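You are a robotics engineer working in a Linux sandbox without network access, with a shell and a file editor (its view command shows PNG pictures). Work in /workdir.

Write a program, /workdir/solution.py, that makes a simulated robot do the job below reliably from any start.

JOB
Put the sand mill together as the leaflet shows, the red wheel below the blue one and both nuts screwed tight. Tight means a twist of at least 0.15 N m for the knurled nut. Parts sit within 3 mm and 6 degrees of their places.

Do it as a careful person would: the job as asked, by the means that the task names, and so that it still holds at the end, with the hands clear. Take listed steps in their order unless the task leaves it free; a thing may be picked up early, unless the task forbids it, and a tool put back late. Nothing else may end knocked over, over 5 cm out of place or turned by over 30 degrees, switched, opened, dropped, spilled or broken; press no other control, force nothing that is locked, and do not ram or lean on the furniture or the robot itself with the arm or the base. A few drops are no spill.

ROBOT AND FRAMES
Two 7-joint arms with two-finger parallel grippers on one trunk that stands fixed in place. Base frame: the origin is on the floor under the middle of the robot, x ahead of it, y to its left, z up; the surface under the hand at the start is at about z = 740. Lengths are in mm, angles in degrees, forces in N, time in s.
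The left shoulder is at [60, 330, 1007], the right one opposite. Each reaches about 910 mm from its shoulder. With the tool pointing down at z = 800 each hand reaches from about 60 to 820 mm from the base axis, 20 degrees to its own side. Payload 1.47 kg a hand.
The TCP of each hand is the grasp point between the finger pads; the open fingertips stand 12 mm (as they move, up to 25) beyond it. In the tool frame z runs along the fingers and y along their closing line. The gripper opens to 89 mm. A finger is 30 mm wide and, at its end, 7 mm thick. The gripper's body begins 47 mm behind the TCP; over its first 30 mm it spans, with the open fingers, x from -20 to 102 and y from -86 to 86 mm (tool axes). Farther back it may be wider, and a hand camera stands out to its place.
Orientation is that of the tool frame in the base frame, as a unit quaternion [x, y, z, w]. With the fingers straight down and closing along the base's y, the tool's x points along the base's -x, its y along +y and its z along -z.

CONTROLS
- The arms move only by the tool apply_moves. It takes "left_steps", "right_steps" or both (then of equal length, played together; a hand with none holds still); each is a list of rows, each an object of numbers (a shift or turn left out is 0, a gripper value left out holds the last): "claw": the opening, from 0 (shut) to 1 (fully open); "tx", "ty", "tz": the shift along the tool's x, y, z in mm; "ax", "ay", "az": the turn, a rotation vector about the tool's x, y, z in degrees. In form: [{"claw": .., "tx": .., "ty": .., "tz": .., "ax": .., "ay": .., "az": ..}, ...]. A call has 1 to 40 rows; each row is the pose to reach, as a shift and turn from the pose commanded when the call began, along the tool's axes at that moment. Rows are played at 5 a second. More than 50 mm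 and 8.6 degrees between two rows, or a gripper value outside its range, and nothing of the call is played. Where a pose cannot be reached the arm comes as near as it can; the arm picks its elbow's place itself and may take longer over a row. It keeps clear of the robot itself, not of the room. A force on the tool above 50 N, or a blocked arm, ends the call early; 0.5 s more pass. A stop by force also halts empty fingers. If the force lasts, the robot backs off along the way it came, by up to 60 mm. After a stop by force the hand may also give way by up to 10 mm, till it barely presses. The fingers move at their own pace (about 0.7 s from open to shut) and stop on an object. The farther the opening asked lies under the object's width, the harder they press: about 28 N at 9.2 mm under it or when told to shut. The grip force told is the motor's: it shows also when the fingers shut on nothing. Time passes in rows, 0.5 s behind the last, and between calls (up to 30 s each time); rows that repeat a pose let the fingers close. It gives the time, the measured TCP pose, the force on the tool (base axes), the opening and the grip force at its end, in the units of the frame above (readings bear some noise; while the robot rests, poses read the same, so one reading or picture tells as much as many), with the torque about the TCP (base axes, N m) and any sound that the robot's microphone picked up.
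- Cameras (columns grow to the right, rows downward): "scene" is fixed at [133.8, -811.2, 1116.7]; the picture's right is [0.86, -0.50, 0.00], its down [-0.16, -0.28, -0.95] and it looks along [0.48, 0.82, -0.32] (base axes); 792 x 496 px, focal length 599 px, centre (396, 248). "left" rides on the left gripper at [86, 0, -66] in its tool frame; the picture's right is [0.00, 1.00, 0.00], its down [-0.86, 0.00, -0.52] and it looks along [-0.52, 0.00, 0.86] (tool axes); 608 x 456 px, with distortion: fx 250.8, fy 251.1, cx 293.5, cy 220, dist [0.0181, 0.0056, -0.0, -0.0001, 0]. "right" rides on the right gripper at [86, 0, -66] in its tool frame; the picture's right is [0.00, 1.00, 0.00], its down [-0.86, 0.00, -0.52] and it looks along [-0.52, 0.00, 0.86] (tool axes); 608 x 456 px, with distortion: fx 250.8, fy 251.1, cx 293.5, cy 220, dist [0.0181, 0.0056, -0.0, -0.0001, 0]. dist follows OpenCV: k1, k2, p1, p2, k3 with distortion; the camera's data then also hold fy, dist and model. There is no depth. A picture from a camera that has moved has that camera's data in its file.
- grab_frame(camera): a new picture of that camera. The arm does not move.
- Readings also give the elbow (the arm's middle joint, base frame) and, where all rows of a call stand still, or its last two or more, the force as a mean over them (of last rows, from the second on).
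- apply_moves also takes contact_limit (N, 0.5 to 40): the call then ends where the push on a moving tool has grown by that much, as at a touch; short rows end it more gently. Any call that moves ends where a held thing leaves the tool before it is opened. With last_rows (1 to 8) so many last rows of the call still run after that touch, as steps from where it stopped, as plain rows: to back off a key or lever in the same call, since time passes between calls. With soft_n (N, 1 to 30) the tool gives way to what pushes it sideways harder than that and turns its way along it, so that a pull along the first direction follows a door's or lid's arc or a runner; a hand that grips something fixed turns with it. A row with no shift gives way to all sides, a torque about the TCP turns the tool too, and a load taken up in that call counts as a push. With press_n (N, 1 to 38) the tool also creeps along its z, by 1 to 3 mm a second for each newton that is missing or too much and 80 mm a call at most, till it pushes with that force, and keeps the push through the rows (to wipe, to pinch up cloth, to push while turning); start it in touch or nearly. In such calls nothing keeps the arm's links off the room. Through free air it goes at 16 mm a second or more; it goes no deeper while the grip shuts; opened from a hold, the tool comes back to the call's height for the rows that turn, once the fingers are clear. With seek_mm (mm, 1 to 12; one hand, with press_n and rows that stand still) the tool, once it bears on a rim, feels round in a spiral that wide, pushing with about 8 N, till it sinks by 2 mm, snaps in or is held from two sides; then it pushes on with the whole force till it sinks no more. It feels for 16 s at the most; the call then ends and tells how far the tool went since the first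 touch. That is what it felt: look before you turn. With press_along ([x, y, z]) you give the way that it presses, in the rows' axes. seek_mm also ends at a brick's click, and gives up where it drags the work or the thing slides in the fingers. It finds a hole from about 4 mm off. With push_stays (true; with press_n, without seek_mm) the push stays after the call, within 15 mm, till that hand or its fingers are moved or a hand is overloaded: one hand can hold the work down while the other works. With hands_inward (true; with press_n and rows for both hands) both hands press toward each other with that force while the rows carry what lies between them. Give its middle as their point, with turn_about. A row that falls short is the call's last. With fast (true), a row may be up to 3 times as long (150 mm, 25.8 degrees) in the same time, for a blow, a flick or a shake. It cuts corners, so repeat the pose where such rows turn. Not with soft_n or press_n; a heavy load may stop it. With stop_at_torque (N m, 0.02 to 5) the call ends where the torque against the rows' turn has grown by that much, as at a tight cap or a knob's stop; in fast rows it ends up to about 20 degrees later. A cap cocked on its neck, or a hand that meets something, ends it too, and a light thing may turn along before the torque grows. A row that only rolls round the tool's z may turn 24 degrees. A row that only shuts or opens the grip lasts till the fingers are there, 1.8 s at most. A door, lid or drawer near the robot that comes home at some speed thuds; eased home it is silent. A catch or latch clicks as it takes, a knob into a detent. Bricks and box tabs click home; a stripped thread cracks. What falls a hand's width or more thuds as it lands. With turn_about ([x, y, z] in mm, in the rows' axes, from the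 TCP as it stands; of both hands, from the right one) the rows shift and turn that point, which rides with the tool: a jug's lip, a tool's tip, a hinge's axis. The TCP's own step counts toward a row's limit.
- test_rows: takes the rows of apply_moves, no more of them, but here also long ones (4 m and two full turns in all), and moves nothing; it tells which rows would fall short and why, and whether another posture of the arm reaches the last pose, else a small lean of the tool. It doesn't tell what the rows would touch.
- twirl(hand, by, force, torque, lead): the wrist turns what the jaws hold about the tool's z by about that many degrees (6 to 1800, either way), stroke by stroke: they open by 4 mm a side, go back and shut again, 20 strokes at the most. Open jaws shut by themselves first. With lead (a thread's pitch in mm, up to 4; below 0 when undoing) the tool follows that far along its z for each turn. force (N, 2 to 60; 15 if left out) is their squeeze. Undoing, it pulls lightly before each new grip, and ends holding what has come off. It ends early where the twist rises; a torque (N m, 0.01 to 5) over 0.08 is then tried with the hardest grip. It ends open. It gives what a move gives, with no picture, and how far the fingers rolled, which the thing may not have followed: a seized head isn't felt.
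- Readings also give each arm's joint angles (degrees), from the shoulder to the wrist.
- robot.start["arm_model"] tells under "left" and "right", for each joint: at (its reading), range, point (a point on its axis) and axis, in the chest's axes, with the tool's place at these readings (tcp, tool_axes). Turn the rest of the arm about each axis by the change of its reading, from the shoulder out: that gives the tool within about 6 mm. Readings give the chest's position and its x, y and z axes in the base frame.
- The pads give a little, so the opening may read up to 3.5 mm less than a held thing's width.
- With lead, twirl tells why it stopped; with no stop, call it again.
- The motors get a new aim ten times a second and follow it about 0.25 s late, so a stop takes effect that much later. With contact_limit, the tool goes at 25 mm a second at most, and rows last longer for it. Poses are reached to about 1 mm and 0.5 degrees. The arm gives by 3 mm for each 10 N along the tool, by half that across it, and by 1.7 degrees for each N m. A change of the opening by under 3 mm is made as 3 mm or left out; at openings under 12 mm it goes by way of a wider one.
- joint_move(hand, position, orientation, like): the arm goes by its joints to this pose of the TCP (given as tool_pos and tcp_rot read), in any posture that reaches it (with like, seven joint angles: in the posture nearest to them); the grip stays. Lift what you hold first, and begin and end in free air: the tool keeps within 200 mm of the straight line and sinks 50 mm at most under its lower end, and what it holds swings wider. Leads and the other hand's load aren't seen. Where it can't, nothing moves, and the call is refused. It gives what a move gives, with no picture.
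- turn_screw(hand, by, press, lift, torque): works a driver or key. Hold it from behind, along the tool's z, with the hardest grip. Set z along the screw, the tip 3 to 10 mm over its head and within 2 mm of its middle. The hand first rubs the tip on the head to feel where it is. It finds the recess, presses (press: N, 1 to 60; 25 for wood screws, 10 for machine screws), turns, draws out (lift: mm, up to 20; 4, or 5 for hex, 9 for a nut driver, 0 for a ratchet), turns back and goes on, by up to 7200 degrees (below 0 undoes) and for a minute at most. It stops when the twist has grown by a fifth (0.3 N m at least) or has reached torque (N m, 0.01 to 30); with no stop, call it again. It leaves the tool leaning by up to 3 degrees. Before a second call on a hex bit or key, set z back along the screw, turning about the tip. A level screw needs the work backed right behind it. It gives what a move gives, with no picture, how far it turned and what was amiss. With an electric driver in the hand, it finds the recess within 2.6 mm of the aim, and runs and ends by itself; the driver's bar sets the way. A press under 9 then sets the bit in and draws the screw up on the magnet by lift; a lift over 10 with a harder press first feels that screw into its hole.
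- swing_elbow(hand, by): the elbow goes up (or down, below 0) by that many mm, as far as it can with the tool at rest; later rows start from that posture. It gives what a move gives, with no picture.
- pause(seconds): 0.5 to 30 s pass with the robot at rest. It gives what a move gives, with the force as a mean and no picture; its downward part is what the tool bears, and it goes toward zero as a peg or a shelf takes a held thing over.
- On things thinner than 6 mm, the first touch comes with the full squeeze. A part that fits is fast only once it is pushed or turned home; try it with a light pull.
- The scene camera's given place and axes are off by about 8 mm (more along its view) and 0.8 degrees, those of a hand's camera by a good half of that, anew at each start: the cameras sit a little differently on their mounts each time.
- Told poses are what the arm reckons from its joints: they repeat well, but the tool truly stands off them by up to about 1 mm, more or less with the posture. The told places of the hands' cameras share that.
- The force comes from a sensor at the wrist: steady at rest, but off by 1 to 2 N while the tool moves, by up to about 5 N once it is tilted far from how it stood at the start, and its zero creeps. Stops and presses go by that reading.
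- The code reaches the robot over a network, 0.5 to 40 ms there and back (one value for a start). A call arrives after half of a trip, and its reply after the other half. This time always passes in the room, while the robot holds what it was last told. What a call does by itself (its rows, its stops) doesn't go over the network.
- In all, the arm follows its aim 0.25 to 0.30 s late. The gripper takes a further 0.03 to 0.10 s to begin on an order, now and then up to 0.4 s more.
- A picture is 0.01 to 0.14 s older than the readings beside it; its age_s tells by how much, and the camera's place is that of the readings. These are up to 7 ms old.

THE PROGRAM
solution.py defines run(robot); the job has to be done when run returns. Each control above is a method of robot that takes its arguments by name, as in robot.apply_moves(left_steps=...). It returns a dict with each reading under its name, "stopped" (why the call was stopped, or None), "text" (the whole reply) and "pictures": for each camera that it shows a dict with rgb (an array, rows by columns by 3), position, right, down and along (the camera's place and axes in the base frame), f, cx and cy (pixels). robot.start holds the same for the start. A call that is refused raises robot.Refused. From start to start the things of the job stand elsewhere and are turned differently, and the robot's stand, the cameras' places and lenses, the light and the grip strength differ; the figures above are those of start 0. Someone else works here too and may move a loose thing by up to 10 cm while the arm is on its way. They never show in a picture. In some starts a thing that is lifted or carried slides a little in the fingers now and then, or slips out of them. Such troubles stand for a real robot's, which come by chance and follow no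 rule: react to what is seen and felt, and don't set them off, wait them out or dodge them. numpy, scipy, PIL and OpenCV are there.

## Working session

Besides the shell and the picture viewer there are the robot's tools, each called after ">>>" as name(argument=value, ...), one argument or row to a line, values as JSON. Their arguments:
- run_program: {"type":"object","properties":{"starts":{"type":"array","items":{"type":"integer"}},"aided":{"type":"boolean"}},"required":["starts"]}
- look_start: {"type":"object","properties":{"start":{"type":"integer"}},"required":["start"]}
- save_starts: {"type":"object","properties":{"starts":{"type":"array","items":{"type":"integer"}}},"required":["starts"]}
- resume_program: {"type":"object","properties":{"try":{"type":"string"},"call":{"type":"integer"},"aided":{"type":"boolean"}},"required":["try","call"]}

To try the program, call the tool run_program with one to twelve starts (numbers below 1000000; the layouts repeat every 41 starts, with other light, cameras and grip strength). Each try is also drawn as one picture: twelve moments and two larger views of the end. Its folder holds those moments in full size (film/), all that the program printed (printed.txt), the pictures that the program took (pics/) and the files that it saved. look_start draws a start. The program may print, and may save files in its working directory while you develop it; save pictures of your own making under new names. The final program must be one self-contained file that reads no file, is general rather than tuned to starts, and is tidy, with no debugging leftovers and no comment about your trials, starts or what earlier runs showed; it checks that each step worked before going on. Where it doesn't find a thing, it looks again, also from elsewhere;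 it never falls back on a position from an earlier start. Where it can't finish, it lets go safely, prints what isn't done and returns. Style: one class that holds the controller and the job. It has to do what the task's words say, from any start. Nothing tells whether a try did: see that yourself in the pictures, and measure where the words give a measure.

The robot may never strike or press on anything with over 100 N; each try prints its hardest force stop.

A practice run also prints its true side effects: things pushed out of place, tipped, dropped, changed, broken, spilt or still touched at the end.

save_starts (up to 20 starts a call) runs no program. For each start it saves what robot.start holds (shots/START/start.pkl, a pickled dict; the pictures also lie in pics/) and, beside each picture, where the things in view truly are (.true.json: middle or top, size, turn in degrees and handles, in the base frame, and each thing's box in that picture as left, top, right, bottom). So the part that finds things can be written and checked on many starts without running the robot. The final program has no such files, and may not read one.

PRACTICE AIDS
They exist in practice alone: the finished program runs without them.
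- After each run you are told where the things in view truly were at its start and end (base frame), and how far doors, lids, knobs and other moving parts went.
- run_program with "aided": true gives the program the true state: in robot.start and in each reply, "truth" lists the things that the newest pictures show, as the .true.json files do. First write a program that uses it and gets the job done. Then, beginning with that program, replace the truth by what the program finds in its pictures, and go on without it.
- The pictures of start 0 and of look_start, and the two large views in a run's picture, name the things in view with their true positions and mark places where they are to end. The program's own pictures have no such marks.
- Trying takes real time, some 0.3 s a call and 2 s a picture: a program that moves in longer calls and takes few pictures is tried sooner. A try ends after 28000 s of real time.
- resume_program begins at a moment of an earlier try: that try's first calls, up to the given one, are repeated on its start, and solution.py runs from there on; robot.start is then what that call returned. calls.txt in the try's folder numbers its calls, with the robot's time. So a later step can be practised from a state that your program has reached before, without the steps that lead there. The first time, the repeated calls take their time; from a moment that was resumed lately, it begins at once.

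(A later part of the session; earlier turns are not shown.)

```bash
cd /workdir && cat build.sh && ls && wc -l src/*.py && ls runs/036_start155 && tail -50 runs/036_start155/log.txt
```

```text
#!/bin/bash
# build.sh [final] : concatenates src into solution.py; "final" strips the lines marked "# dev"
cd /workdir
if [ "$1" = final ]; then cat src/*.py | grep -v '# dev$' > solution.py
else cat src/*.py dev/devrun.py $1 > solution.py; fi
python -c "import ast;ast.parse(open('/workdir/solution.py').read())" && wc -l solution.py
build.sh
dev
pics
runs
shots
solution.py
src
src_020
src_021
src_024
src_027
src_033
src_034
src_035
start0
tools_truth.py
v
  283 src/10_geom.py
  140 src/15_arm.py
  415 src/20_vision.py
  138 src/30_parts.py
  207 src/40_plans.py
  661 src/50_job.py
 1844 total
calls.txt
dev.pkl
film
film.png
log.txt
pics
printed.txt
solution.py
  #304 821.2s cpu68 joint_move r n0  pos[449.1, -276.7, 826.7] q[15, -2, -10, 146, 16, 35, -89] F[0.4, 0.2, 0.3] M[-0.05, 0.08, 0.03] w67.2/0.0  miss[ 0.08 -0.17 -0.77][-0.07  0.12  0.13]
  #305 look right v82 view-aim [ 0.08 -0.17 -0.77] [-0.03  0.13  0.03]
   follow 0.9 0.9 [-0.06 -0.67 -0.01]
  sight [-0.06 -0.67 -0.01] [-0.01 -0.02 -1.3 ] 0.9
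  #306 822.1s cpu68 apply_moves r n1  pos[449.3, -276.7, 827.7] q[15, -2, -10, 146, 16, 35, -88] F[0.5, 0.0, 0.3] M[-0.02, 0.1, 0.05] w67.2/0.1  miss[0.58 0.44 0.23][0.04 0.16 0.13]
  #307 827.3s cpu68 apply_moves r n19 {'contact_limit': 6} pos[450.6, -268.0, 772.9] q[15, 8, -8, 146, 25, 25, -94] F[0.5, 0.1, 0.1] M[-0.04, 0.11, 0.05] w67.2/0.0  miss[ 0.02 -0.15 -0.39][0.03 0.16 0.21]
  #308 828.5s cpu68 apply_moves r n2  pos[450.6, -268.0, 773.0] q[15, 8, -8, 146, 25, 25, -94] F[0.4, 0.4, 0.5] M[-0.07, 0.1, 0.04] w56.4/23.6  miss[ 0.02 -0.15 -0.29][0.03 0.16 0.21]
  #309 829.8s cpu68 apply_moves r n3  pos[450.5, -267.6, 807.8] q[15, 2, -9, 146, 19, 31, -89] F[0.5, 0.2, 0.2] M[-0.05, 0.1, 0.04] w56.4/23.4  miss[-0.08  0.25  0.51][0.03 0.16 0.21]
  #310 look right v83 view-aim [-0.08  0.25  0.51] [0.07 0.14 0.11]
   follow 0.98 0.98 [-0.12 -0.33 -0.03]
  grip [-0.29 -0.06 -0.02 -0.01 -0.1  -0.  ]
plan sieve right 4.62 [ 450.34 -267.83  807.29  -99.93 -139.58   -8.6 ] [ 530.1    53.26 1009.51 -177.67  -16.04  -15.69] True
  #311 833.6s cpu69 joint_move r n0  pos[475.3, 9.3, 1083.6] q[34, 4, 8, 96, -6, 72, 33] F[0.4, 0.5, 0.0] M[-0.09, 0.09, 0.03] w56.4/23.4  miss[-0.54  0.26  0.09][-0.   -0.16  0.16]
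  #312 834.7s cpu69 joint_move r n0  pos[529.9, 53.7, 1044.3] q[40, 19, 1, 83, -6, 70, 32] F[-0.2, 0.1, 0.1] M[-0.03, 0.0, 0.03] w56.4/23.9  miss[-0.2   0.44  0.79][-0.14  0.06  0.15]
  #313 look right v84 view-aim [-0.2   0.44  0.79] [-0.04  0.12  0.12]
   follow 1.0 1.0 [0.04 0.04 0.1 ]
  grip [ 0.26 -0.03 -0.06  0.01 -0.34  0.  ]
  mill [ 0.38  0.24 -0.26  0.06 -0.06  0.21] 0.69
  bearer funnel [ 0.56 -0.53 -0.02] 0.93
  off [  0.42  -0.6  -18.92] [ 0.09 -0.45  0.08]
  #314 837.7s cpu70 apply_moves r n7 {'contact_limit': 6} pos[530.4, 53.0, 1025.7] q[40, 18, 1, 87, -6, 66, 33] F[0.4, 0.3, 0.6] M[-0.07, 0.11, 0.03] w56.4/22.9  miss[ 0.08 -0.1   0.32][ 0.08 -0.04 -0.04]
  #315 look right v85 view-aim [ 0.08 -0.1   0.32] [ 0.18 -0.1  -0.13]
   follow 1.0 1.0 [0.07 0.01 0.05]
  grip [ 0.25  0.   -0.01  0.01 -0.31  0.  ]
  mill [ 0.23  0.15 -0.32  0.03 -0.04  0.09] 0.68
  bearer funnel [ 0.56 -0.76 -0.02] 0.74
  off [-0.39  0.08 -0.37] [-0.13 -0.2   0.22]
  #316 839.7s cpu71 apply_moves r n2 {'contact_limit': 6} pos[530.3, 53.1, 1021.7] q[40, 18, 1, 87, -6, 66, 33] F[0.5, 0.3, 0.4] M[-0.07, 0.12, 0.02] w56.4/24.1  miss[ 0.25 -0.06 -0.63][ 0.04  0.27 -0.13]
  lag [0.29 0.02]
  #317 841.5s cpu71 apply_moves r n6 {'contact_limit': 6} pos[530.4, 53.3, 1009.1] q[40, 18, 1, 89, -6, 64, 33] F[-0.2, 0.2, 5.0] M[-0.21, 0.15, 0.01] w56.4/24.1  miss[0.35 0.14 3.77][ 0.05  0.15 -0.13]
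  short [ 0.39  0.22 -0.23]
  #318 843.1s cpu71 apply_moves r n2  pos[530.3, 53.2, 1009.0] q[40, 18, 1, 89, -6, 64, 33] F[0.3, 0.5, 0.6] M[-0.09, 0.1, 0.02] w67.6/0.1  miss[-0.1 -0.1 -0.1][-0.12  0.1  -0.01]
  #319 844.3s cpu71 apply_moves r n3  pos[523.3, 51.9, 1039.6] q[40, 17, 2, 86, -6, 68, 33] F[0.1, 0.7, 0.2] M[-0.11, 0.05, 0.01] w67.6/0.1  miss[-0.77 -0.19 -3.9 ][-0.01  0.11  0.  ]
  #320 845.0s cpu71 apply_moves r n1  pos[524.1, 51.8, 1043.5] q[40, 17, 2, 85, -6, 69, 33] F[0.5, 0.4, 0.4] M[-0.08, 0.12, 0.03] w67.6/0.1  miss[ 0.03 -0.29 -0.  ][-0.11  0.1  -0.12]
  #321 look right v86 view-aim [ 0.03 -0.29 -0.  ] [ 0.02  0.05 -0.11]
  mill [ 0.02 -0.29 -0.37  0.03 -0.04 -0.19] 0.74
   follow 0.98 0.98 [ 0.53 -0.54 -0.07]
  placed sieve [ 0.67 -0.65 -0.07] 0.99 0.98
  #322 849.2s cpu72 joint_move r n0  pos[299.9, -499.9, 1089.9] q[-35, -36, 0, 128, 0, 87, 95] F[0.3, 0.2, 0.4] M[-0.04, 0.07, 0.04] w67.6/0.0  miss[-0.1  0.1 -0.1][ 0.05 -0.1   0.05]
  #323 852.1s cpu72 joint_move l n0  pos[382.1, 17.2, 1041.4] q[58, 0, 10, 114, -47, 87, 120] F[-0.1, -0.3, 0.0] M[0.03, -0.06, -0.01] w34.5/0.0  miss[ 0.03 -0.82  0.13][-0.12 -0.01 -0.18]
  #324 853.2s cpu72 joint_move l n0  pos[432.9, -31.0, 1001.0] q[62, 15, 2, 103, -49, 83, 120] F[-0.3, -0.3, -0.2] M[0.02, -0.08, -0.04] w34.5/0.0  miss[ 0.55 -0.32 -0.27][0.24 0.23 0.02]
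  #325 look left v87 view-aim [ 0.55 -0.32 -0.27] [ 0.23  0.3  -0.04]
  #326 856.9s cpu72 joint_move l n0  pos[457.3, 115.9, 1031.6] q[27, -27, 0, 146, 16, 28, -26] F[-0.2, -0.3, -0.5] M[0.0, -0.09, 0.02] w34.5/0.0  miss[-0.11  0.19  0.34][ 0.01 -0.1  -0.23]
  #327 look left v88 view-aim [-0.11  0.19  0.34] [ 0.13 -0.11 -0.26]
  #328 859.6s cpu72 joint_move l n0  pos[555.0, 181.5, 1001.3] q[-3, 14, 0, 104, 49, 82, -119] F[-0.3, -0.1, -0.3] M[-0.03, 0.01, 0.03] w34.5/0.0  miss[0.28 0.22 0.03][-0.02  0.17 -0.01]
  #329 look left v89 view-aim [0.28 0.22 0.03] [ 0.07  0.15 -0.15]
  mill [-0.11 -0.19 -0.    0.14 -0.08 -0.01] 0.81
   follow 0.99 0.99 [ 0.63 -0.49  0.01]
  placed sieve [ 0.6  -0.53  0.01] 0.25 0.99
  #330 865.5s cpu73 joint_move l n0  pos[299.8, 499.4, 1090.0] q[-36, -36, 0, 128, 0, 87, 94] F[-0.2, -0.1, -0.2] M[0.01, -0.03, 0.0] w34.5/0.0  miss[-0.2 -0.6  0. ][-0.26 -0.01 -0.05]
```

```bash
cd /workdir && cat runs/036_start155/printed.txt && grep -n -i -E "slip|mill |isn|lost|relocate|force" runs/036_start155/log.txt | head -80
```

```text
Setback: the blue wheel has slipped out of the fingers
Setback: the mill isn't where it was
The sand mill is built, and both nuts are tight.
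t 865.5 cpu 73 pics 90
128:  mill [-0.04  0.01 -0.05  0.   -0.    0.  ] 0.93
149:  mill [ 0.16  0.15  0.06  0.   -0.   -0.02] 0.82
155:  mill [-0.28 -0.46  0.01 -0.   -0.01  0.01] 0.84
163:  mill [ 3.66  3.97  0.04 -0.   -0.    0.07] 0.93
188:  mill [ 0.45  0.48 -0.1  -0.01  0.01  0.  ] 0.92
194:  mill [-0.28 -0.21 -0.12 -0.01  0.01 -0.06] 0.91
200:  #77 164.1s cpu28 apply_moves l n8 {'contact_limit': 6} pos[498.3, 20.8, 905.8] q[34, 16, 2, 107, -1, 57, 127] F[-0.9, 0.0, 0.5] M[0.02, -0.14, 0.01] w64.9/28.1 stopped in row 8 (left hand): the force on the tool changed by as much as was asked; the commanded pose now lies on the row's line, as far along as the tool got
201:     TEXT ["stopped in row 8 (left hand): the force on the tool changed by as much as was asked; the commanded pose now lies on the row's line, as far along as the tool got"] miss[ 0.65 -0.35  3.93][ 0.21  0.07 -0.19]
206:  mill [-0.14 -0.21 -0.04 -0.01  0.   -0.01] 0.95
229:  mill [-0.03 -0.05  0.08  0.02 -0.    0.22] 0.98
235:  mill [ 0.16  0.08  0.11  0.01  0.   -0.09] 0.93
239:  #96 195.7s cpu29 apply_moves l n8 {'contact_limit': 6} pos[496.0, 104.7, 905.7] q[22, 8, 5, 118, -1, 54, 120] F[-0.2, 0.4, 0.5] M[-0.05, 0.03, 0.0] w64.9/28.2 stopped in row 8 (left hand): the force on the tool changed by as much as was asked; the commanded pose now lies on the row's line, as far along as the tool got
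240:     TEXT ["stopped in row 8 (left hand): the force on the tool changed by as much as was asked; the commanded pose now lies on the row's line, as far along as the tool got"] miss[ 0.28 -0.37  3.94][ 0.13 -0.02  0.33]
245:  mill [-0.2  -0.15 -0.03  0.01  0.   -0.08] 0.91
269:  mill [-0.01 -0.05  0.11  0.01 -0.02 -0.08] 0.9
277:  mill [-0.2   0.05  0.33  0.01 -0.01  0.07] 0.91
285:  #117 228.8s cpu34 apply_moves l n10 {'contact_limit': 6} pos[553.9, 64.1, 858.9] q[26, 30, 1, 92, 5, 66, 26] F[-0.2, -0.1, 0.6] M[0.01, -0.04, 0.0] w32.9/27.5 stopped in row 10 (left hand): the force on the tool changed by as much as was asked; the commanded pose now lies on the row's line, as far along as the tool got
286:     TEXT ["stopped in row 10 (left hand): the force on the tool changed by as much as was asked; the commanded pose now lies on the row's line, as far along as the tool got"] miss[ 0.69 -0.4   4.15][ 0.14 -0.01 -0.04]
291:  mill [ 0.5  -0.04  0.1   0.01 -0.02 -0.04] 0.91
306:SETBACK the blue wheel has slipped out of the fingers
329:  mill [-0.3   0.01 -0.19  0.02 -0.01  0.01] 0.91
372:  mill [ 0.37  0.    0.03  0.02 -0.03 -0.03] 0.83
380:  mill [-0.19 -0.12 -0.    0.01 -0.04  0.03] 0.86
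386:  #167 319.7s cpu44 apply_moves l n19 {'contact_limit': 6} pos[505.3, 62.9, 918.9] q[28, 12, 3, 110, -1, 58, 33] F[0.1, 0.3, 0.6] M[-0.07, 0.05, -0.01] w32.9/27.9 stopped in row 19 (left hand): the force on the tool changed by as much as was asked; the commanded pose now lies on the row's line, as far along as the tool got
387:     TEXT ["stopped in row 19 (left hand): the force on the tool changed by as much as was asked; the commanded pose now lies on the row's line, as far along as the tool got"] miss[ 0.29 -0.91  3.82][ 0.04 -0.11 -0.08]
392:  mill [-0.02 -0.11  0.18  0.05 -0.02 -0.02] 0.83
416:  mill [-0.29  0.15 -0.03  0.01 -0.   -0.09] 0.95
424:  mill [ 0.11 -0.02  0.    0.   -0.01  0.07] 0.94
432:  mill [-0.14  0.15  0.03  0.   -0.01 -0.03] 0.94
442:  #191 356.4s cpu47 apply_moves r n10 {'contact_limit': 6} pos[499.9, 63.7, 956.5] q[46, 30, -2, 77, -6, 80, 134] F[0.8, 0.2, 0.7] M[-0.03, 0.11, 0.02] w58.0/28.0 stopped in row 10 (right hand): the force on the tool changed by as much as was asked; the commanded pose now lies on the row's line, as far along as the tool got
443:     TEXT ["stopped in row 10 (right hand): the force on the tool changed by as much as was asked; the commanded pose now lies on the row's line, as far along as the tool got"] miss[-0.57  0.02  3.92][ 0.07 -0.24  0.22]
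448:  mill [ 0.22 -0.47 -0.01  0.01 -0.   -0.02] 0.95
474:  #210 388.2s cpu52 apply_moves l n9 {'contact_limit': 4} pos[419.7, -109.8, 769.5] q[50, 30, 1, 115, -3, 25, 8] F[0.1, 0.1, 0.3] M[-0.02, 0.02, -0.01] w26.0/27.5 stopped in row 9 (left hand): the force on the tool changed by as much as was asked; the commanded pose now lies on the row's line, as far along as the tool got
475:     TEXT ["stopped in row 9 (left hand): the force on the tool changed by as much as was asked; the commanded pose now lies on the row's line, as far along as the tool got"] miss[ 0.49 -0.51  4.36][-0.06  0.04 -0.1 ]
498:  mill [ 0.24  0.24 -0.05  0.01  0.03  0.07] 0.95
505:  mill [0.05 0.07 0.01 0.01 0.02 0.1 ] 0.95
512:  mill [-0.32  0.12  0.    0.02  0.02 -0.08] 0.92
532:  #236 483.9s cpu55 twirl l n0 {'by': 1800, 'lead': 1.0, 'force': 15, 'torque': 0.25} pos[482.9, 18.5, 964.0] q[9, 13, 31, 102, -9, 68, -156] F[0.0, 0.0, 0.4] M[-0.01, 0.0, 0.0] w38.0/0.1 
534:  #237 546.2s cpu55 twirl l n0 {'by': 1800, 'lead': 1.0, 'force': 15, 'torque': 0.25} pos[482.5, 16.7, 962.2] q[8, 13, 32, 103, -9, 66, -156] F[-0.4, -0.1, 0.2] M[-0.01, -0.06, -0.01] w38.0/0.0 
536:  #238 570.8s cpu55 twirl l n0 {'by': 1800, 'lead': 1.0, 'force': 15, 'torque': 0.25} pos[482.6, 17.1, 963.2] q[18, 13, 21, 102, -7, 67, -36] F[0.0, 0.1, 0.3] M[-0.03, 0.01, 0.01] w38.4/0.1 the twist at the wrist rose to the torque asked for
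562:  mill [ -4.11 -10.22  -0.04  -0.    -0.   -12.47] 0.24
563:SETBACK the mill isn't where it was
576:  mill [-0.94 -0.6  -0.09 -0.   -0.01  0.04] 0.26
577:  mill [-10.57 -14.29   0.06  -0.     0.   -20.82] 0.89
589:  mill [-0.08  0.29 -0.19  0.03 -0.01  0.15] 0.79
596:  mill [-0.02 -0.25 -0.26  0.03 -0.   -0.09] 0.81
607:  #274 697.7s cpu63 twirl r n0 {'by': 1800, 'lead': 1.0, 'force': 15, 'torque': 0.25} pos[511.7, 104.0, 966.7] q[55, 33, -16, 73, 9, 75, 168] F[0.2, 0.1, 0.7] M[-0.02, 0.05, 0.03] w38.9/0.0 
609:  #275 757.7s cpu63 twirl r n0 {'by': 1800, 'lead': 1.0, 'force': 15, 'torque': 0.25} pos[511.6, 103.7, 964.0] q[52, 31, -11, 76, 6, 73, 160] F[0.2, 0.3, 0.4] M[-0.06, 0.05, 0.03] w38.9/0.2 
611:  #276 781.5s cpu63 twirl r n0 {'by': 1800, 'lead': 1.0, 'force': 15, 'torque': 0.25} pos[510.7, 104.0, 963.7] q[44, 31, -1, 75, 1, 73, 102] F[0.2, 0.1, 0.6] M[-0.03, 0.05, 0.03] w38.9/0.0 the twist at the wrist rose to the torque asked for
636:  mill [-0.7   0.4  -0.24 -0.01 -0.01  0.14] 0.75
643:  mill [-0.47 -0.69 -0.12  0.   -0.03 -0.55] 0.76
660:  mill [ 0.04 -0.13 -0.19  0.01 -0.03 -0.01] 0.78
683:  mill [ 0.38  0.24 -0.26  0.06 -0.06  0.21] 0.69
690:  mill [ 0.23  0.15 -0.32  0.03 -0.04  0.09] 0.68
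701:  mill [ 0.02 -0.29 -0.37  0.03 -0.04 -0.19] 0.74
712:  mill [-0.11 -0.19 -0.    0.14 -0.08 -0.01] 0.81
```

View /workdir/runs/036_start155/film.png

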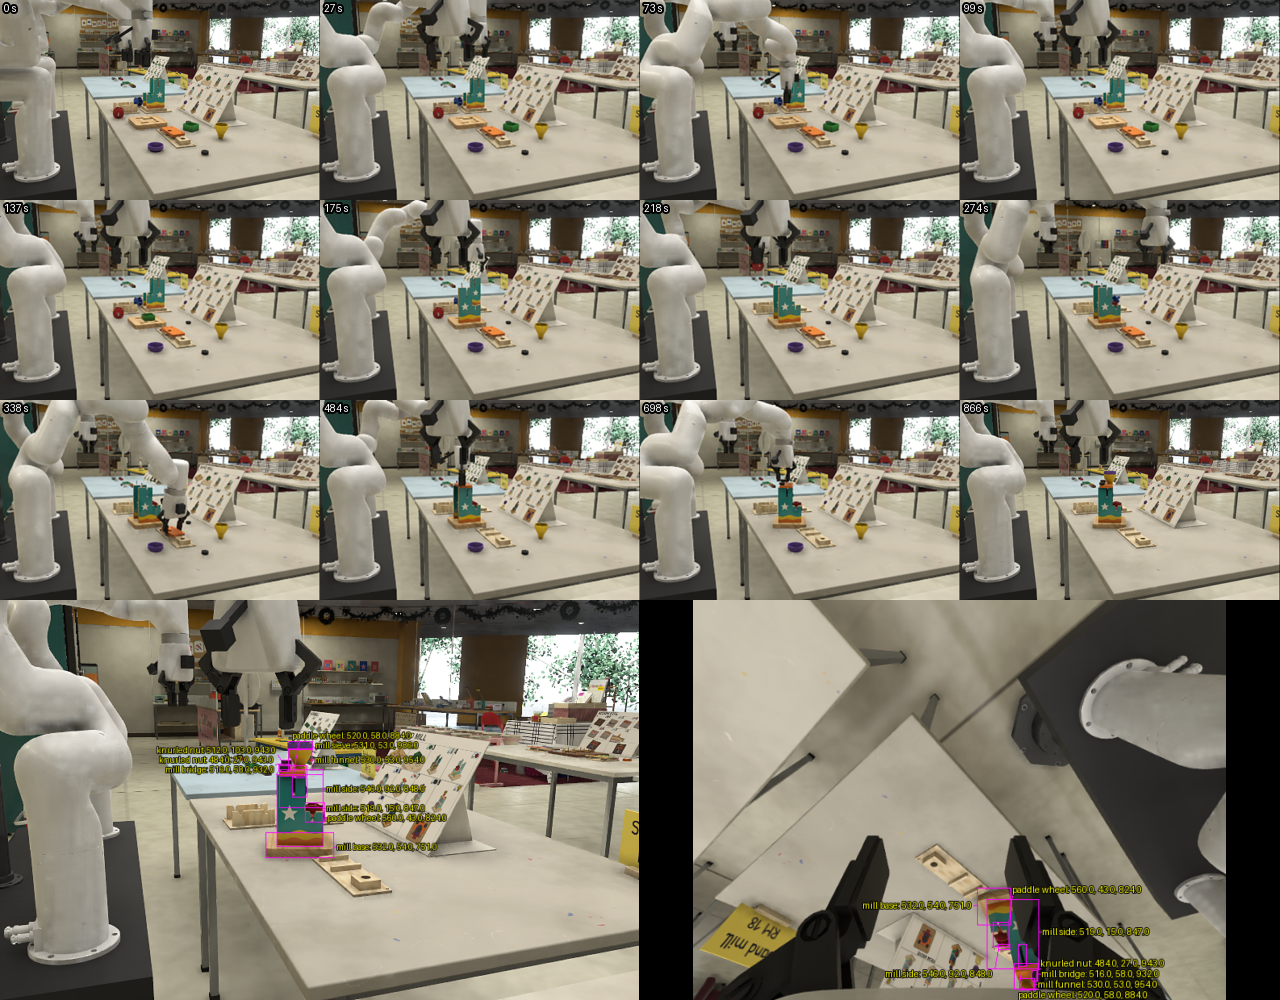

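```bash
cd /workdir && sed -n 505,625p runs/036_start155/log.txt | cut -c1-330
```

```text
  mill [0.05 0.07 0.01 0.01 0.02 0.1 ] 0.95
  bearer bridge [-0.11  0.16 -0.02] 0.95
  off [ 0.31 -1.85 -1.04] [ 2.66 -0.11  0.5 ]
  #226 411.8s cpu55 apply_moves l n1 {'contact_limit': 6} pos[482.5, 22.3, 980.8] q[38, 11, -1, 101, -2, 70, 129] F[0.2, 0.3, 0.1] M[-0.06, 0.03, 0.01] w25.3/25.9  miss[ 0.39 -0.45  0.44][ 0.07 -0.26  0.11]
  #227 look left v65 view-aim [ 0.39 -0.45  0.44] [ 0.12 -0.26  0.01]
   follow 0.97 0.97 [ 0.08  0.1  -0.  ]
  grip [ 0.1   0.08  0.01 -0.   -0.   -0.  ]
  mill [-0.32  0.12  0.    0.02  0.02 -0.08] 0.92
  bearer bridge [ 0.09  0.1  -0.02] 0.95
  off [-0.43  0.01 -0.44] [-0.12  0.27 -0.09]
  #228 413.2s cpu55 apply_moves l n2 {'contact_limit': 6} pos[481.5, 23.3, 977.7] q[38, 11, -1, 102, -2, 69, 130] F[0.1, 0.1, 0.3] M[-0.02, 0.01, -0.01] w25.3/26.2  miss[-0.31  0.55  0.34][ 0.07 -0.27  0.19]
  lag [-0.57  0.99]
  #229 414.0s cpu55 apply_moves l n1 {'contact_limit': 6} pos[482.3, 21.8, 976.4] q[38, 11, -1, 102, -2, 69, 130] F[0.0, 0.1, 0.0] M[-0.02, 0.0, 0.0] w25.3/25.8  miss[ 0.09 -0.26  0.54][ 0.07 -0.27  0.19]
  lag [ 0.23 -0.51]
  #230 414.8s cpu55 apply_moves l n1 {'contact_limit': 6} pos[482.3, 21.8, 977.4] q[38, 11, -1, 102, -2, 69, 130] F[0.1, 0.3, 0.0] M[-0.05, 0.02, 0.0] w25.3/26.0  miss[ 0.24 -0.61  0.04][ 0.07 -0.27  0.19]
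  lag [ 0.23 -0.51]
  #231 415.5s cpu55 apply_moves l n1 {'contact_limit': 6} pos[481.9, 22.9, 976.2] q[38, 11, -1, 102, -2, 69, 130] F[0.2, 0.3, 0.6] M[-0.06, 0.03, 0.01] w25.3/26.5  miss[0.   0.13 0.34][ 0.07 -0.27  0.19]
  lag [-0.17  0.59]
  #232 416.3s cpu55 apply_moves l n1 {'contact_limit': 6} pos[482.0, 22.9, 977.2] q[38, 11, -1, 102, -2, 69, 130] F[0.2, -0.1, 0.1] M[-0.01, 0.02, 0.0] w25.3/26.4  miss[-0.02  0.54 -0.16][ 0.07 -0.27  0.19]
  lag [-0.07  0.59]
  #233 417.1s cpu55 apply_moves l n1 {'contact_limit': 6} pos[482.1, 21.7, 975.6] q[38, 11, -1, 102, -2, 69, 130] F[0.3, 0.3, 0.3] M[-0.06, 0.05, 0.0] w25.3/26.0  miss[ 0.03 -0.24 -0.26][ 0.07 -0.27  0.19]
  lag [ 0.03 -0.61]
  #234 418.5s cpu55 apply_moves l n4 {'contact_limit': 6} pos[482.7, 21.7, 966.6] q[38, 11, -1, 103, -2, 68, 130] F[0.0, 0.1, 4.2] M[-0.04, 0.1, 0.01] w25.3/26.0  miss[ 0.63 -0.24  2.24][-0.09 -0.27  0.19]
  #235 look left v66 view-aim [0. 0. 0.] [ 0.11  0.01 -0.07]
   follow 0.97 0.97 [0.06 0.05 0.04]
  grip [ 0.07  0.06 -0.04 -0.   -0.04 -0.  ]
  short [ 0.68 -0.54 -1.71]
  #236 483.9s cpu55 twirl l n0 {'by': 1800, 'lead': 1.0, 'force': 15, 'torque': 0.25} pos[482.9, 18.5, 964.0] q[9, 13, 31, 102, -9, 68, -156] F[0.0, 0.0, 0.4] M[-0.01, 0.0, 0.0] w38.0/0.1 
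     TEXT ['fingers rolled: 1190.0', 'strokes: 7']
  #237 546.2s cpu55 twirl l n0 {'by': 1800, 'lead': 1.0, 'force': 15, 'torque': 0.25} pos[482.5, 16.7, 962.2] q[8, 13, 32, 103, -9, 66, -156] F[-0.4, -0.1, 0.2] M[-0.01, -0.06, -0.01] w38.0/0.0 
     TEXT ['fingers rolled: 900.0', 'strokes: 6']
  #238 570.8s cpu55 twirl l n0 {'by': 1800, 'lead': 1.0, 'force': 15, 'torque': 0.25} pos[482.6, 17.1, 963.2] q[18, 13, 21, 102, -7, 67, -36] F[0.0, 0.1, 0.3] M[-0.03, 0.01, 0.01] w38.4/0.1 the twist at the wrist rose to the torque asked for
     TEXT ['fingers rolled: 108.0', 'strokes: 3', 'stopped: the twist at the wrist rose to the torque asked for']
  turns 6.11 the twist at the wrist rose to the torque asked for
  #239 571.8s cpu55 apply_moves l n2  pos[482.6, 17.1, 963.2] q[18, 13, 21, 102, -7, 67, -36] F[0.2, 0.1, 0.3] M[-0.02, 0.04, 0.0] w34.5/0.0  miss[0. 0. 0.][ 0.  0. -0.]
  #240 573.0s cpu55 apply_moves l n3  pos[482.3, 16.1, 998.5] q[19, 12, 21, 98, -6, 73, -36] F[0.1, 0.0, 0.1] M[-0.01, 0.02, 0.0] w34.5/0.1  miss[-0.31  0.44  0.33][-0.16 -0.02 -0.  ]
plan nut 2 right 6.58 [ 603.28 -360.04  766.55 -179.4    14.62    0.03] [479.9  104.42 963.87 125.6  128.94  -0.  ] True
  #241 574.8s cpu56 apply_moves r n2  pos[300.7, -499.6, 1090.0] q[-35, -36, 0, 128, 0, 87, 95] F[0.5, 0.0, 0.9] M[-0.01, 0.09, 0.02] w34.7/0.1  miss[0.7 0.4 0. ][ 0.2  -0.16  0.05]
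  #242 578.1s cpu56 joint_move l n0  pos[299.6, 499.9, 1090.2] q[-36, -36, 1, 128, 0, 87, 94] F[-0.1, 0.2, 0.2] M[-0.04, 0.0, 0.0] w34.5/0.1  miss[-0.4 -0.1  0.2][-0.1   0.05  0.2 ]
  #243 581.5s cpu56 joint_move r n0  pos[602.9, -360.4, 822.1] q[-3, 24, 0, 110, 0, 46, 6] F[0.4, -0.1, 0.3] M[0.01, 0.08, 0.02] w34.7/0.0  miss[-0.4  -0.36  0.55][-0.23 -0.    0.14]
  #244 look right v67 view-aim [-0.4  -0.36  0.55] [-0.16  0.01  0.07]
   follow 1.0 1.0 [-0.04 -0.09 -0.  ]
  sight [-0.04 -0.09 -0.  ] [ 0.   -0.01 -1.73] 1.0
  collar 1.0439739 34.19
  #245 582.4s cpu56 apply_moves r n1  pos[603.0, -360.4, 820.9] q[-3, 24, 0, 110, 0, 46, 8] F[0.4, 0.2, 0.5] M[-0.03, 0.08, 0.02] w34.7/0.0  miss[-0.25 -0.26 -0.65][-0.24  0.01 -0.09]
  #246 586.8s cpu56 apply_moves r n19 {'contact_limit': 6} pos[602.7, -360.4, 766.4] q[-3, 30, 0, 111, 0, 39, 8] F[0.3, 0.4, 0.5] M[-0.07, 0.08, 0.03] w34.7/0.1  miss[-0.54 -0.27 -0.15][-0.23  0.12 -0.09]
  #247 587.9s cpu56 apply_moves r n2  pos[602.6, -360.4, 766.3] q[-3, 30, 0, 111, 0, 39, 8] F[0.4, 0.3, 0.4] M[-0.05, 0.09, 0.02] w26.0/27.6  miss[-0.64 -0.27 -0.25][-0.23  0.12 -0.09]
  #248 589.3s cpu56 apply_moves r n4  pos[603.1, -360.4, 803.4] q[-3, 26, 0, 110, 0, 43, 8] F[0.4, 0.2, 0.4] M[-0.04, 0.08, 0.02] w26.0/28.1  miss[-0.14 -0.27  0.85][-0.24  0.01 -0.09]
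  #249 look right v68 view-aim [-0.14 -0.27  0.85] [-0.15  0.06 -0.1 ]
   follow 1.0 1.0 [-0.04  0.09 -0.02]
  grip [-0.05 -0.08  0.02  0.   -0.01  0.  ]
plan nut 2 right 5.08 [ 603.12 -360.03  802.55   74.56 -163.8    -0.04] [ 479.83  104.37  963.88  128.93 -125.59    0.01] True
  #250 591.2s cpu56 joint_move r n0  pos[603.2, -360.3, 933.1] q[-3, 16, -1, 103, 0, 62, 8] F[0.8, 0.2, 0.1] M[-0.04, 0.14, 0.02] w26.0/27.8  miss[-0.07 -0.15  0.55][-0.11  0.11  0.03]
  #251 594.5s cpu56 joint_move r n0  pos[479.3, 104.8, 999.9] q[45, 26, 1, 77, -1, 77, 135] F[0.3, 0.0, 0.3] M[-0.01, 0.06, 0.02] w26.0/27.7  miss[-0.53  0.43  0.02][ 0.01 -0.17  0.44]
  #252 look right v69 view-aim [-0.53  0.43  0.02] [ 0.04 -0.16  0.3 ]
   follow 0.95 0.95 [-0.   -0.06 -0.02]
  grip [ 0.09  0.    0.02 -0.   -0.07 -0.  ]
  mill [ -4.11 -10.22  -0.04  -0.    -0.   -12.47] 0.24
SETBACK the mill isn't where it was
  #253 596.4s cpu57 pause l n0 {'seconds': 0.5} pos[300.1, 499.8, 1090.2] q[-36, -36, 1, 128, 0, 87, 94] F[0.0, 0.1, 0.2] M[-0.02, 0.01, 0.0] w34.5/0.1 
  #254 599.1s cpu57 joint_move r n0  pos[471.2, -379.1, 1129.6] q[-6, -12, -1, 102, 0, 89, 123] F[0.4, 0.2, 0.6] M[-0.03, 0.07, 0.02] w26.0/27.7  miss[ 1.2  0.9 -0.4][-0.01 -0.26  0.05]
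  #255 601.0s cpu57 joint_move l n0  pos[400.4, 399.5, 1070.4] q[-13, -26, 1, 125, 0, 81, 148] F[0.0, 0.3, 0.2] M[-0.05, 0.0, 0.0] w34.5/0.0  miss[ 0.4 -0.5  0.4][ 0.09 -0.13 -0.15]
  #256 look left v70 view-aim [ 0.4 -0.5  0.4] [ 0.05 -0.15 -0.14]
  #257 602.7s cpu57 joint_move l n0  pos[540.3, 400.5, 1070.4] q[-7, 1, -1, 98, 0, 80, 102] F[-0.3, -0.1, -0.2] M[0.0, -0.05, -0.01] w34.5/0.0  miss[0.3 0.5 0.4][ 0.07  0.09 -0.05]
  #258 look left v71 view-aim [0.3 0.5 0.4] [ 0.09  0.16 -0.18]
  #259 604.6s cpu57 joint_move l n0  pos[620.2, 219.4, 1070.3] q[11, 20, 0, 75, 0, 86, 151] F[-0.2, -0.2, 0.5] M[0.01, -0.01, 0.01] w34.5/0.0  miss[ 0.2 -0.6  0.3][-0.11  0.04 -0.13]
  #260 look left v72 view-aim [ 0.2 -0.6  0.3] [-0.06  0.03 -0.17]
  #261 611.1s cpu58 joint_move l n0  pos[590.1, 109.8, 1069.8] q[21, 20, 2, 74, -1, 86, -137] F[-0.1, -0.1, 0.2] M[-0.01, -0.01, 0.01] w34.5/0.2  miss[ 0.1 -0.2 -0.2][-0.09 -0.13  0.04]
  #262 look left v73 view-aim [ 0.1 -0.2 -0.2] [ 0.01 -0.11 -0.12]
  #263 612.9s cpu58 joint_move l n0  pos[419.3, 129.7, 1070.1] q[29, -13, 0, 114, 0, 79, -150] F[0.1, -0.1, 0.1] M[0.01, 0.02, 0.0] w34.5/0.1  miss[-0.7 -0.3  0.1][ 0.11 -0.23  0.34]
  #264 look left v74 view-aim [-0.7 -0.3  0.1] [ 0.19 -0.17  0.19]
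  mill [-0.94 -0.6  -0.09 -0.   -0.01  0.04] 0.26
  mill [-10.57 -14.29   0.06  -0.     0.   -20.82] 0.89
review sieve 2 0.98 0.98
review funnel 4 0.99 0.99
review blue wheel 1 0.85 0.58
review red wheel 0 0.0 0.0
review tub 1 0.85 0.53
plan nut 2 right 5.77 [ 470.   -380.   1130.    -76.07  163.14    0.  ] [ 511.39  104.87  963.9  -146.79 -104.09   -0.11] True
  #265 622.8s cpu62 joint_move l n0  pos[299.7, 500.4, 1090.2] q[-37, -36, 1, 128, 1, 87, 94] F[-0.1, 0.0, 0.0] M[-0.01, 0.0, 0.01] w34.5/0.1  miss[-0.3  0.4  0.2][-0.3  -0.11  0.05]
  #266 627.3s cpu62 joint_move r n0  pos[511.0, 104.5, 1000.1] q[44, 32, 0, 68, 0, 80, -27] F[0.2, 0.3, 0.3] M[-0.07, 0.05, 0.02] w26.0/27.9  miss[-0.39 -0.37  0.2 ][-0.01 -0.06 -0.22]
  #267 look right v75 view-aim [-0.39 -0.37  0.2 ] [ 0.1  -0.04 -0.29]
   follow 0.97 0.97 [-0.07 -0.14 -0.01]
  grip [-0.14 -0.02  0.01  0.   -0.03 -0.  ]
  mill [-0.08  0.29 -0.19  0.03 -0.01  0.15] 0.79
  bearer bridge [ 1.05 -0.98  0.28] 0.96
  off [  1.08  -0.51 -17.91] [-0.07  0.03  0.44]
  #268 630.0s cpu63 apply_moves r n6 {'contact_limit': 6} pos[512.1, 103.8, 982.3] q[44, 32, 0, 71, 0, 77, -27] F[0.3, 0.2, 0.3] M[-0.04, 0.06, 0.03] w26.0/26.9  miss[ 0.02 -0.19  0.11][0.06 0.01 0.04]
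  #269 look right v76 view-aim [ 0.02 -0.19  0.11] [ 0.11 -0.03  0.05]
   follow 0.97 0.97 [ 0.02  0.07 -0.03]
  grip [ 0.08 -0.    0.03 -0.   -0.01 -0.  ]
  mill [-0.02 -0.25 -0.26  0.03 -0.   -0.09] 0.81
  bearer bridge [ 0.99 -1.04  0.36] 0.97
  off [ 0.2  -0.02 -0.  ] [-0.1   0.02 -0.14]
  #270 631.1s cpu63 apply_moves r n1 {'contact_limit': 6} pos[511.9, 103.5, 979.0] q[44, 32, 0, 72, 0, 77, -27] F[0.1, 0.2, 0.4] M[-0.05, 0.04, 0.03] w26.0/27.6  miss[-0.32 -0.48 -0.3 ][0.04 0.02 0.14]
  lag [-0.4  -0.28]
  #271 631.9s cpu63 apply_moves r n1 {'contact_limit': 6} pos[512.9, 103.6, 978.2] q[44, 32, 0, 72, 0, 77, -27] F[0.1, 0.1, 0.6] M[-0.03, 0.03, 0.03] w26.0/28.4  miss[ 0.4  -0.58  0.4 ][0.04 0.02 0.14]
  lag [ 0.6  -0.18]
  #272 632.7s cpu63 apply_moves r n1 {'contact_limit': 6} pos[512.0, 103.8, 979.4] q[44, 32, 0, 72, 0, 77, -27] F[0.2, 0.0, 0.6] M[-0.02, 0.05, 0.02] w26.0/27.1  miss[-0.09 -0.51  0.1 ][0.04 0.02 0.14]
  lag [-0.3   0.02]
  #273 634.3s cpu63 apply_moves r n5 {'contact_limit': 6} pos[512.1, 104.2, 969.1] q[44, 32, 0, 73, 0, 75, -27] F[-0.8, -0.7, 4.9] M[-0.1, 0.1, 0.03] w25.5/27.4  miss[ 0.01 -0.11  2.8 ][ 0.02 -0.14  0.3 ]
  short [-0.2   0.42 -1.2 ]
  #274 697.7s cpu63 twirl r n0 {'by': 1800, 'lead': 1.0, 'force': 15, 'torque': 0.25} pos[511.7, 104.0, 966.7] q[55, 33, -16, 73, 9, 75, 168] F[0.2, 0.1, 0.7] M[-0.02, 0.05, 0.03] w38.9/0.0 
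     TEXT ['fingers rolled: 1100.0', 'strokes: 7']
  #275 757.7s cpu63 twirl r n0 {'by': 1800, 'lead': 1.0, 'force': 15, 'torque': 0.25} pos[511.6, 103.7, 964.0] q[52, 31, -11, 76, 6, 73, 160] F[0.2, 0.3, 0.4] M[-0.06, 0.05, 0.03] w38.9/0.2 
     TEXT ['fingers rolled: 890.0', 'strokes: 6']
  #276 781.5s cpu63 twirl r n0 {'by': 1800, 'lead': 1.0, 'force': 15, 'torque': 0.25} pos[510.7, 104.0, 963.7] q[44, 31, -1, 75, 1, 73, 102] F[0.2, 0.1, 0.6] M[-0.03, 0.05, 0.03] w38.9/0.0 the twist at the wrist rose to the torque asked for
     TEXT ['fingers rolled: 131.0', 'strokes: 3', 'stopped: the twist at the wrist rose to the torque asked for']
  turns 5.89 the twist at the wrist rose to the torque asked for
  #277 782.7s cpu63 apply_moves r n2  pos[510.7, 104.0, 963.7] q[44, 31, -1, 75, 1, 73, 102] F[0.1, 0.0, 0.4] M[-0.02, 0.04, 0.03] w34.7/0.1  miss[0. 0. 0.][-0. -0.  0.]
  #278 783.9s cpu63 apply_moves r n3  pos[510.3, 103.3, 997.8] q[44, 31, -1, 70, 1, 78, 102] F[0.3, 0.1, 0.4] M[-0.03, 0.07, 0.03] w34.7/0.0  miss[-0.22 -0.24 -0.9 ][-0. -0.  0.]
plan funnel right 4.9 [ 745.45 -235.07  808.17 -169.43  -49.81  -14.81] [ 529.6    54.5   991.03  -91.13 -145.1    -7.97] True
  #279 785.9s cpu64 apply_moves r n2  pos[510.4, 103.2, 998.4] q[44, 31, -1, 70, 1, 78, 102] F[0.2, 0.0, 0.2] M[-0.01, 0.06, 0.02] w63.9/0.0  miss[-0.12 -0.34 -0.3 ][-0. -0.  0.]
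  #280 789.2s cpu64 joint_move r n0  pos[737.4, -240.4, 902.0] q[6, 39, 0, 74, 5, 58, -29] F[0.1, 0.5, 0.1] M[-0.08, 0.06, 0.01] w63.9/0.0  miss[-0.02 -0.19 -0.33][0.14 0.23 0.02]
  #281 790.3s cpu64 joint_move r n0  pos[737.8, -240.7, 862.2] q[6, 42, 1, 78, 5, 52, -29] F[0.3, 0.4, 0.4] M[-0.07, 0.07, 0.03] w63.9/0.0  miss[ 0.38 -0.49 -0.13][0.17 0.12 0.01]
  #282 look right v77 view-aim [ 0.38 -0.49 -0.13] [ 0.19  0.06 -0.05]
   follow 1.0 1.0 [ 0.06  0.47 -0.  ]
  sight [ 0.06  0.47 -0.  ] [-0.01  0.04  1.25] 1.0
  #283 791.2s cpu64 apply_moves r n1  pos[738.0, -240.7, 862.6] q[6, 42, 1, 77, 5, 52, -30] F[0.3, 0.2, 0.1] M[-0.03, 0.07, 0.03] w63.9/0.0  miss[ 0.33 -0.8   0.26][ 0.1   0.03 -0.16]
  #284 795.5s cpu64 apply_moves r n19 {'contact_limit': 6} pos[746.2, -235.3, 808.4] q[6, 48, 1, 76, 5, 47, -30] F[0.1, 0.1, 0.7] M[-0.04, 0.05, 0.03] w63.9/0.1  miss[ 0.64 -0.7   0.23][ 0.1   0.03 -0.16]
  #285 796.7s cpu64 apply_moves r n2  pos[746.0, -235.0, 808.4] q[6, 48, 1, 76, 5, 47, -30] F[0.5, -0.1, 0.8] M[-0.03, 0.08, 0.03] w54.7/27.7  miss[ 0.44 -0.4   0.23][ 0.1   0.03 -0.16]
```

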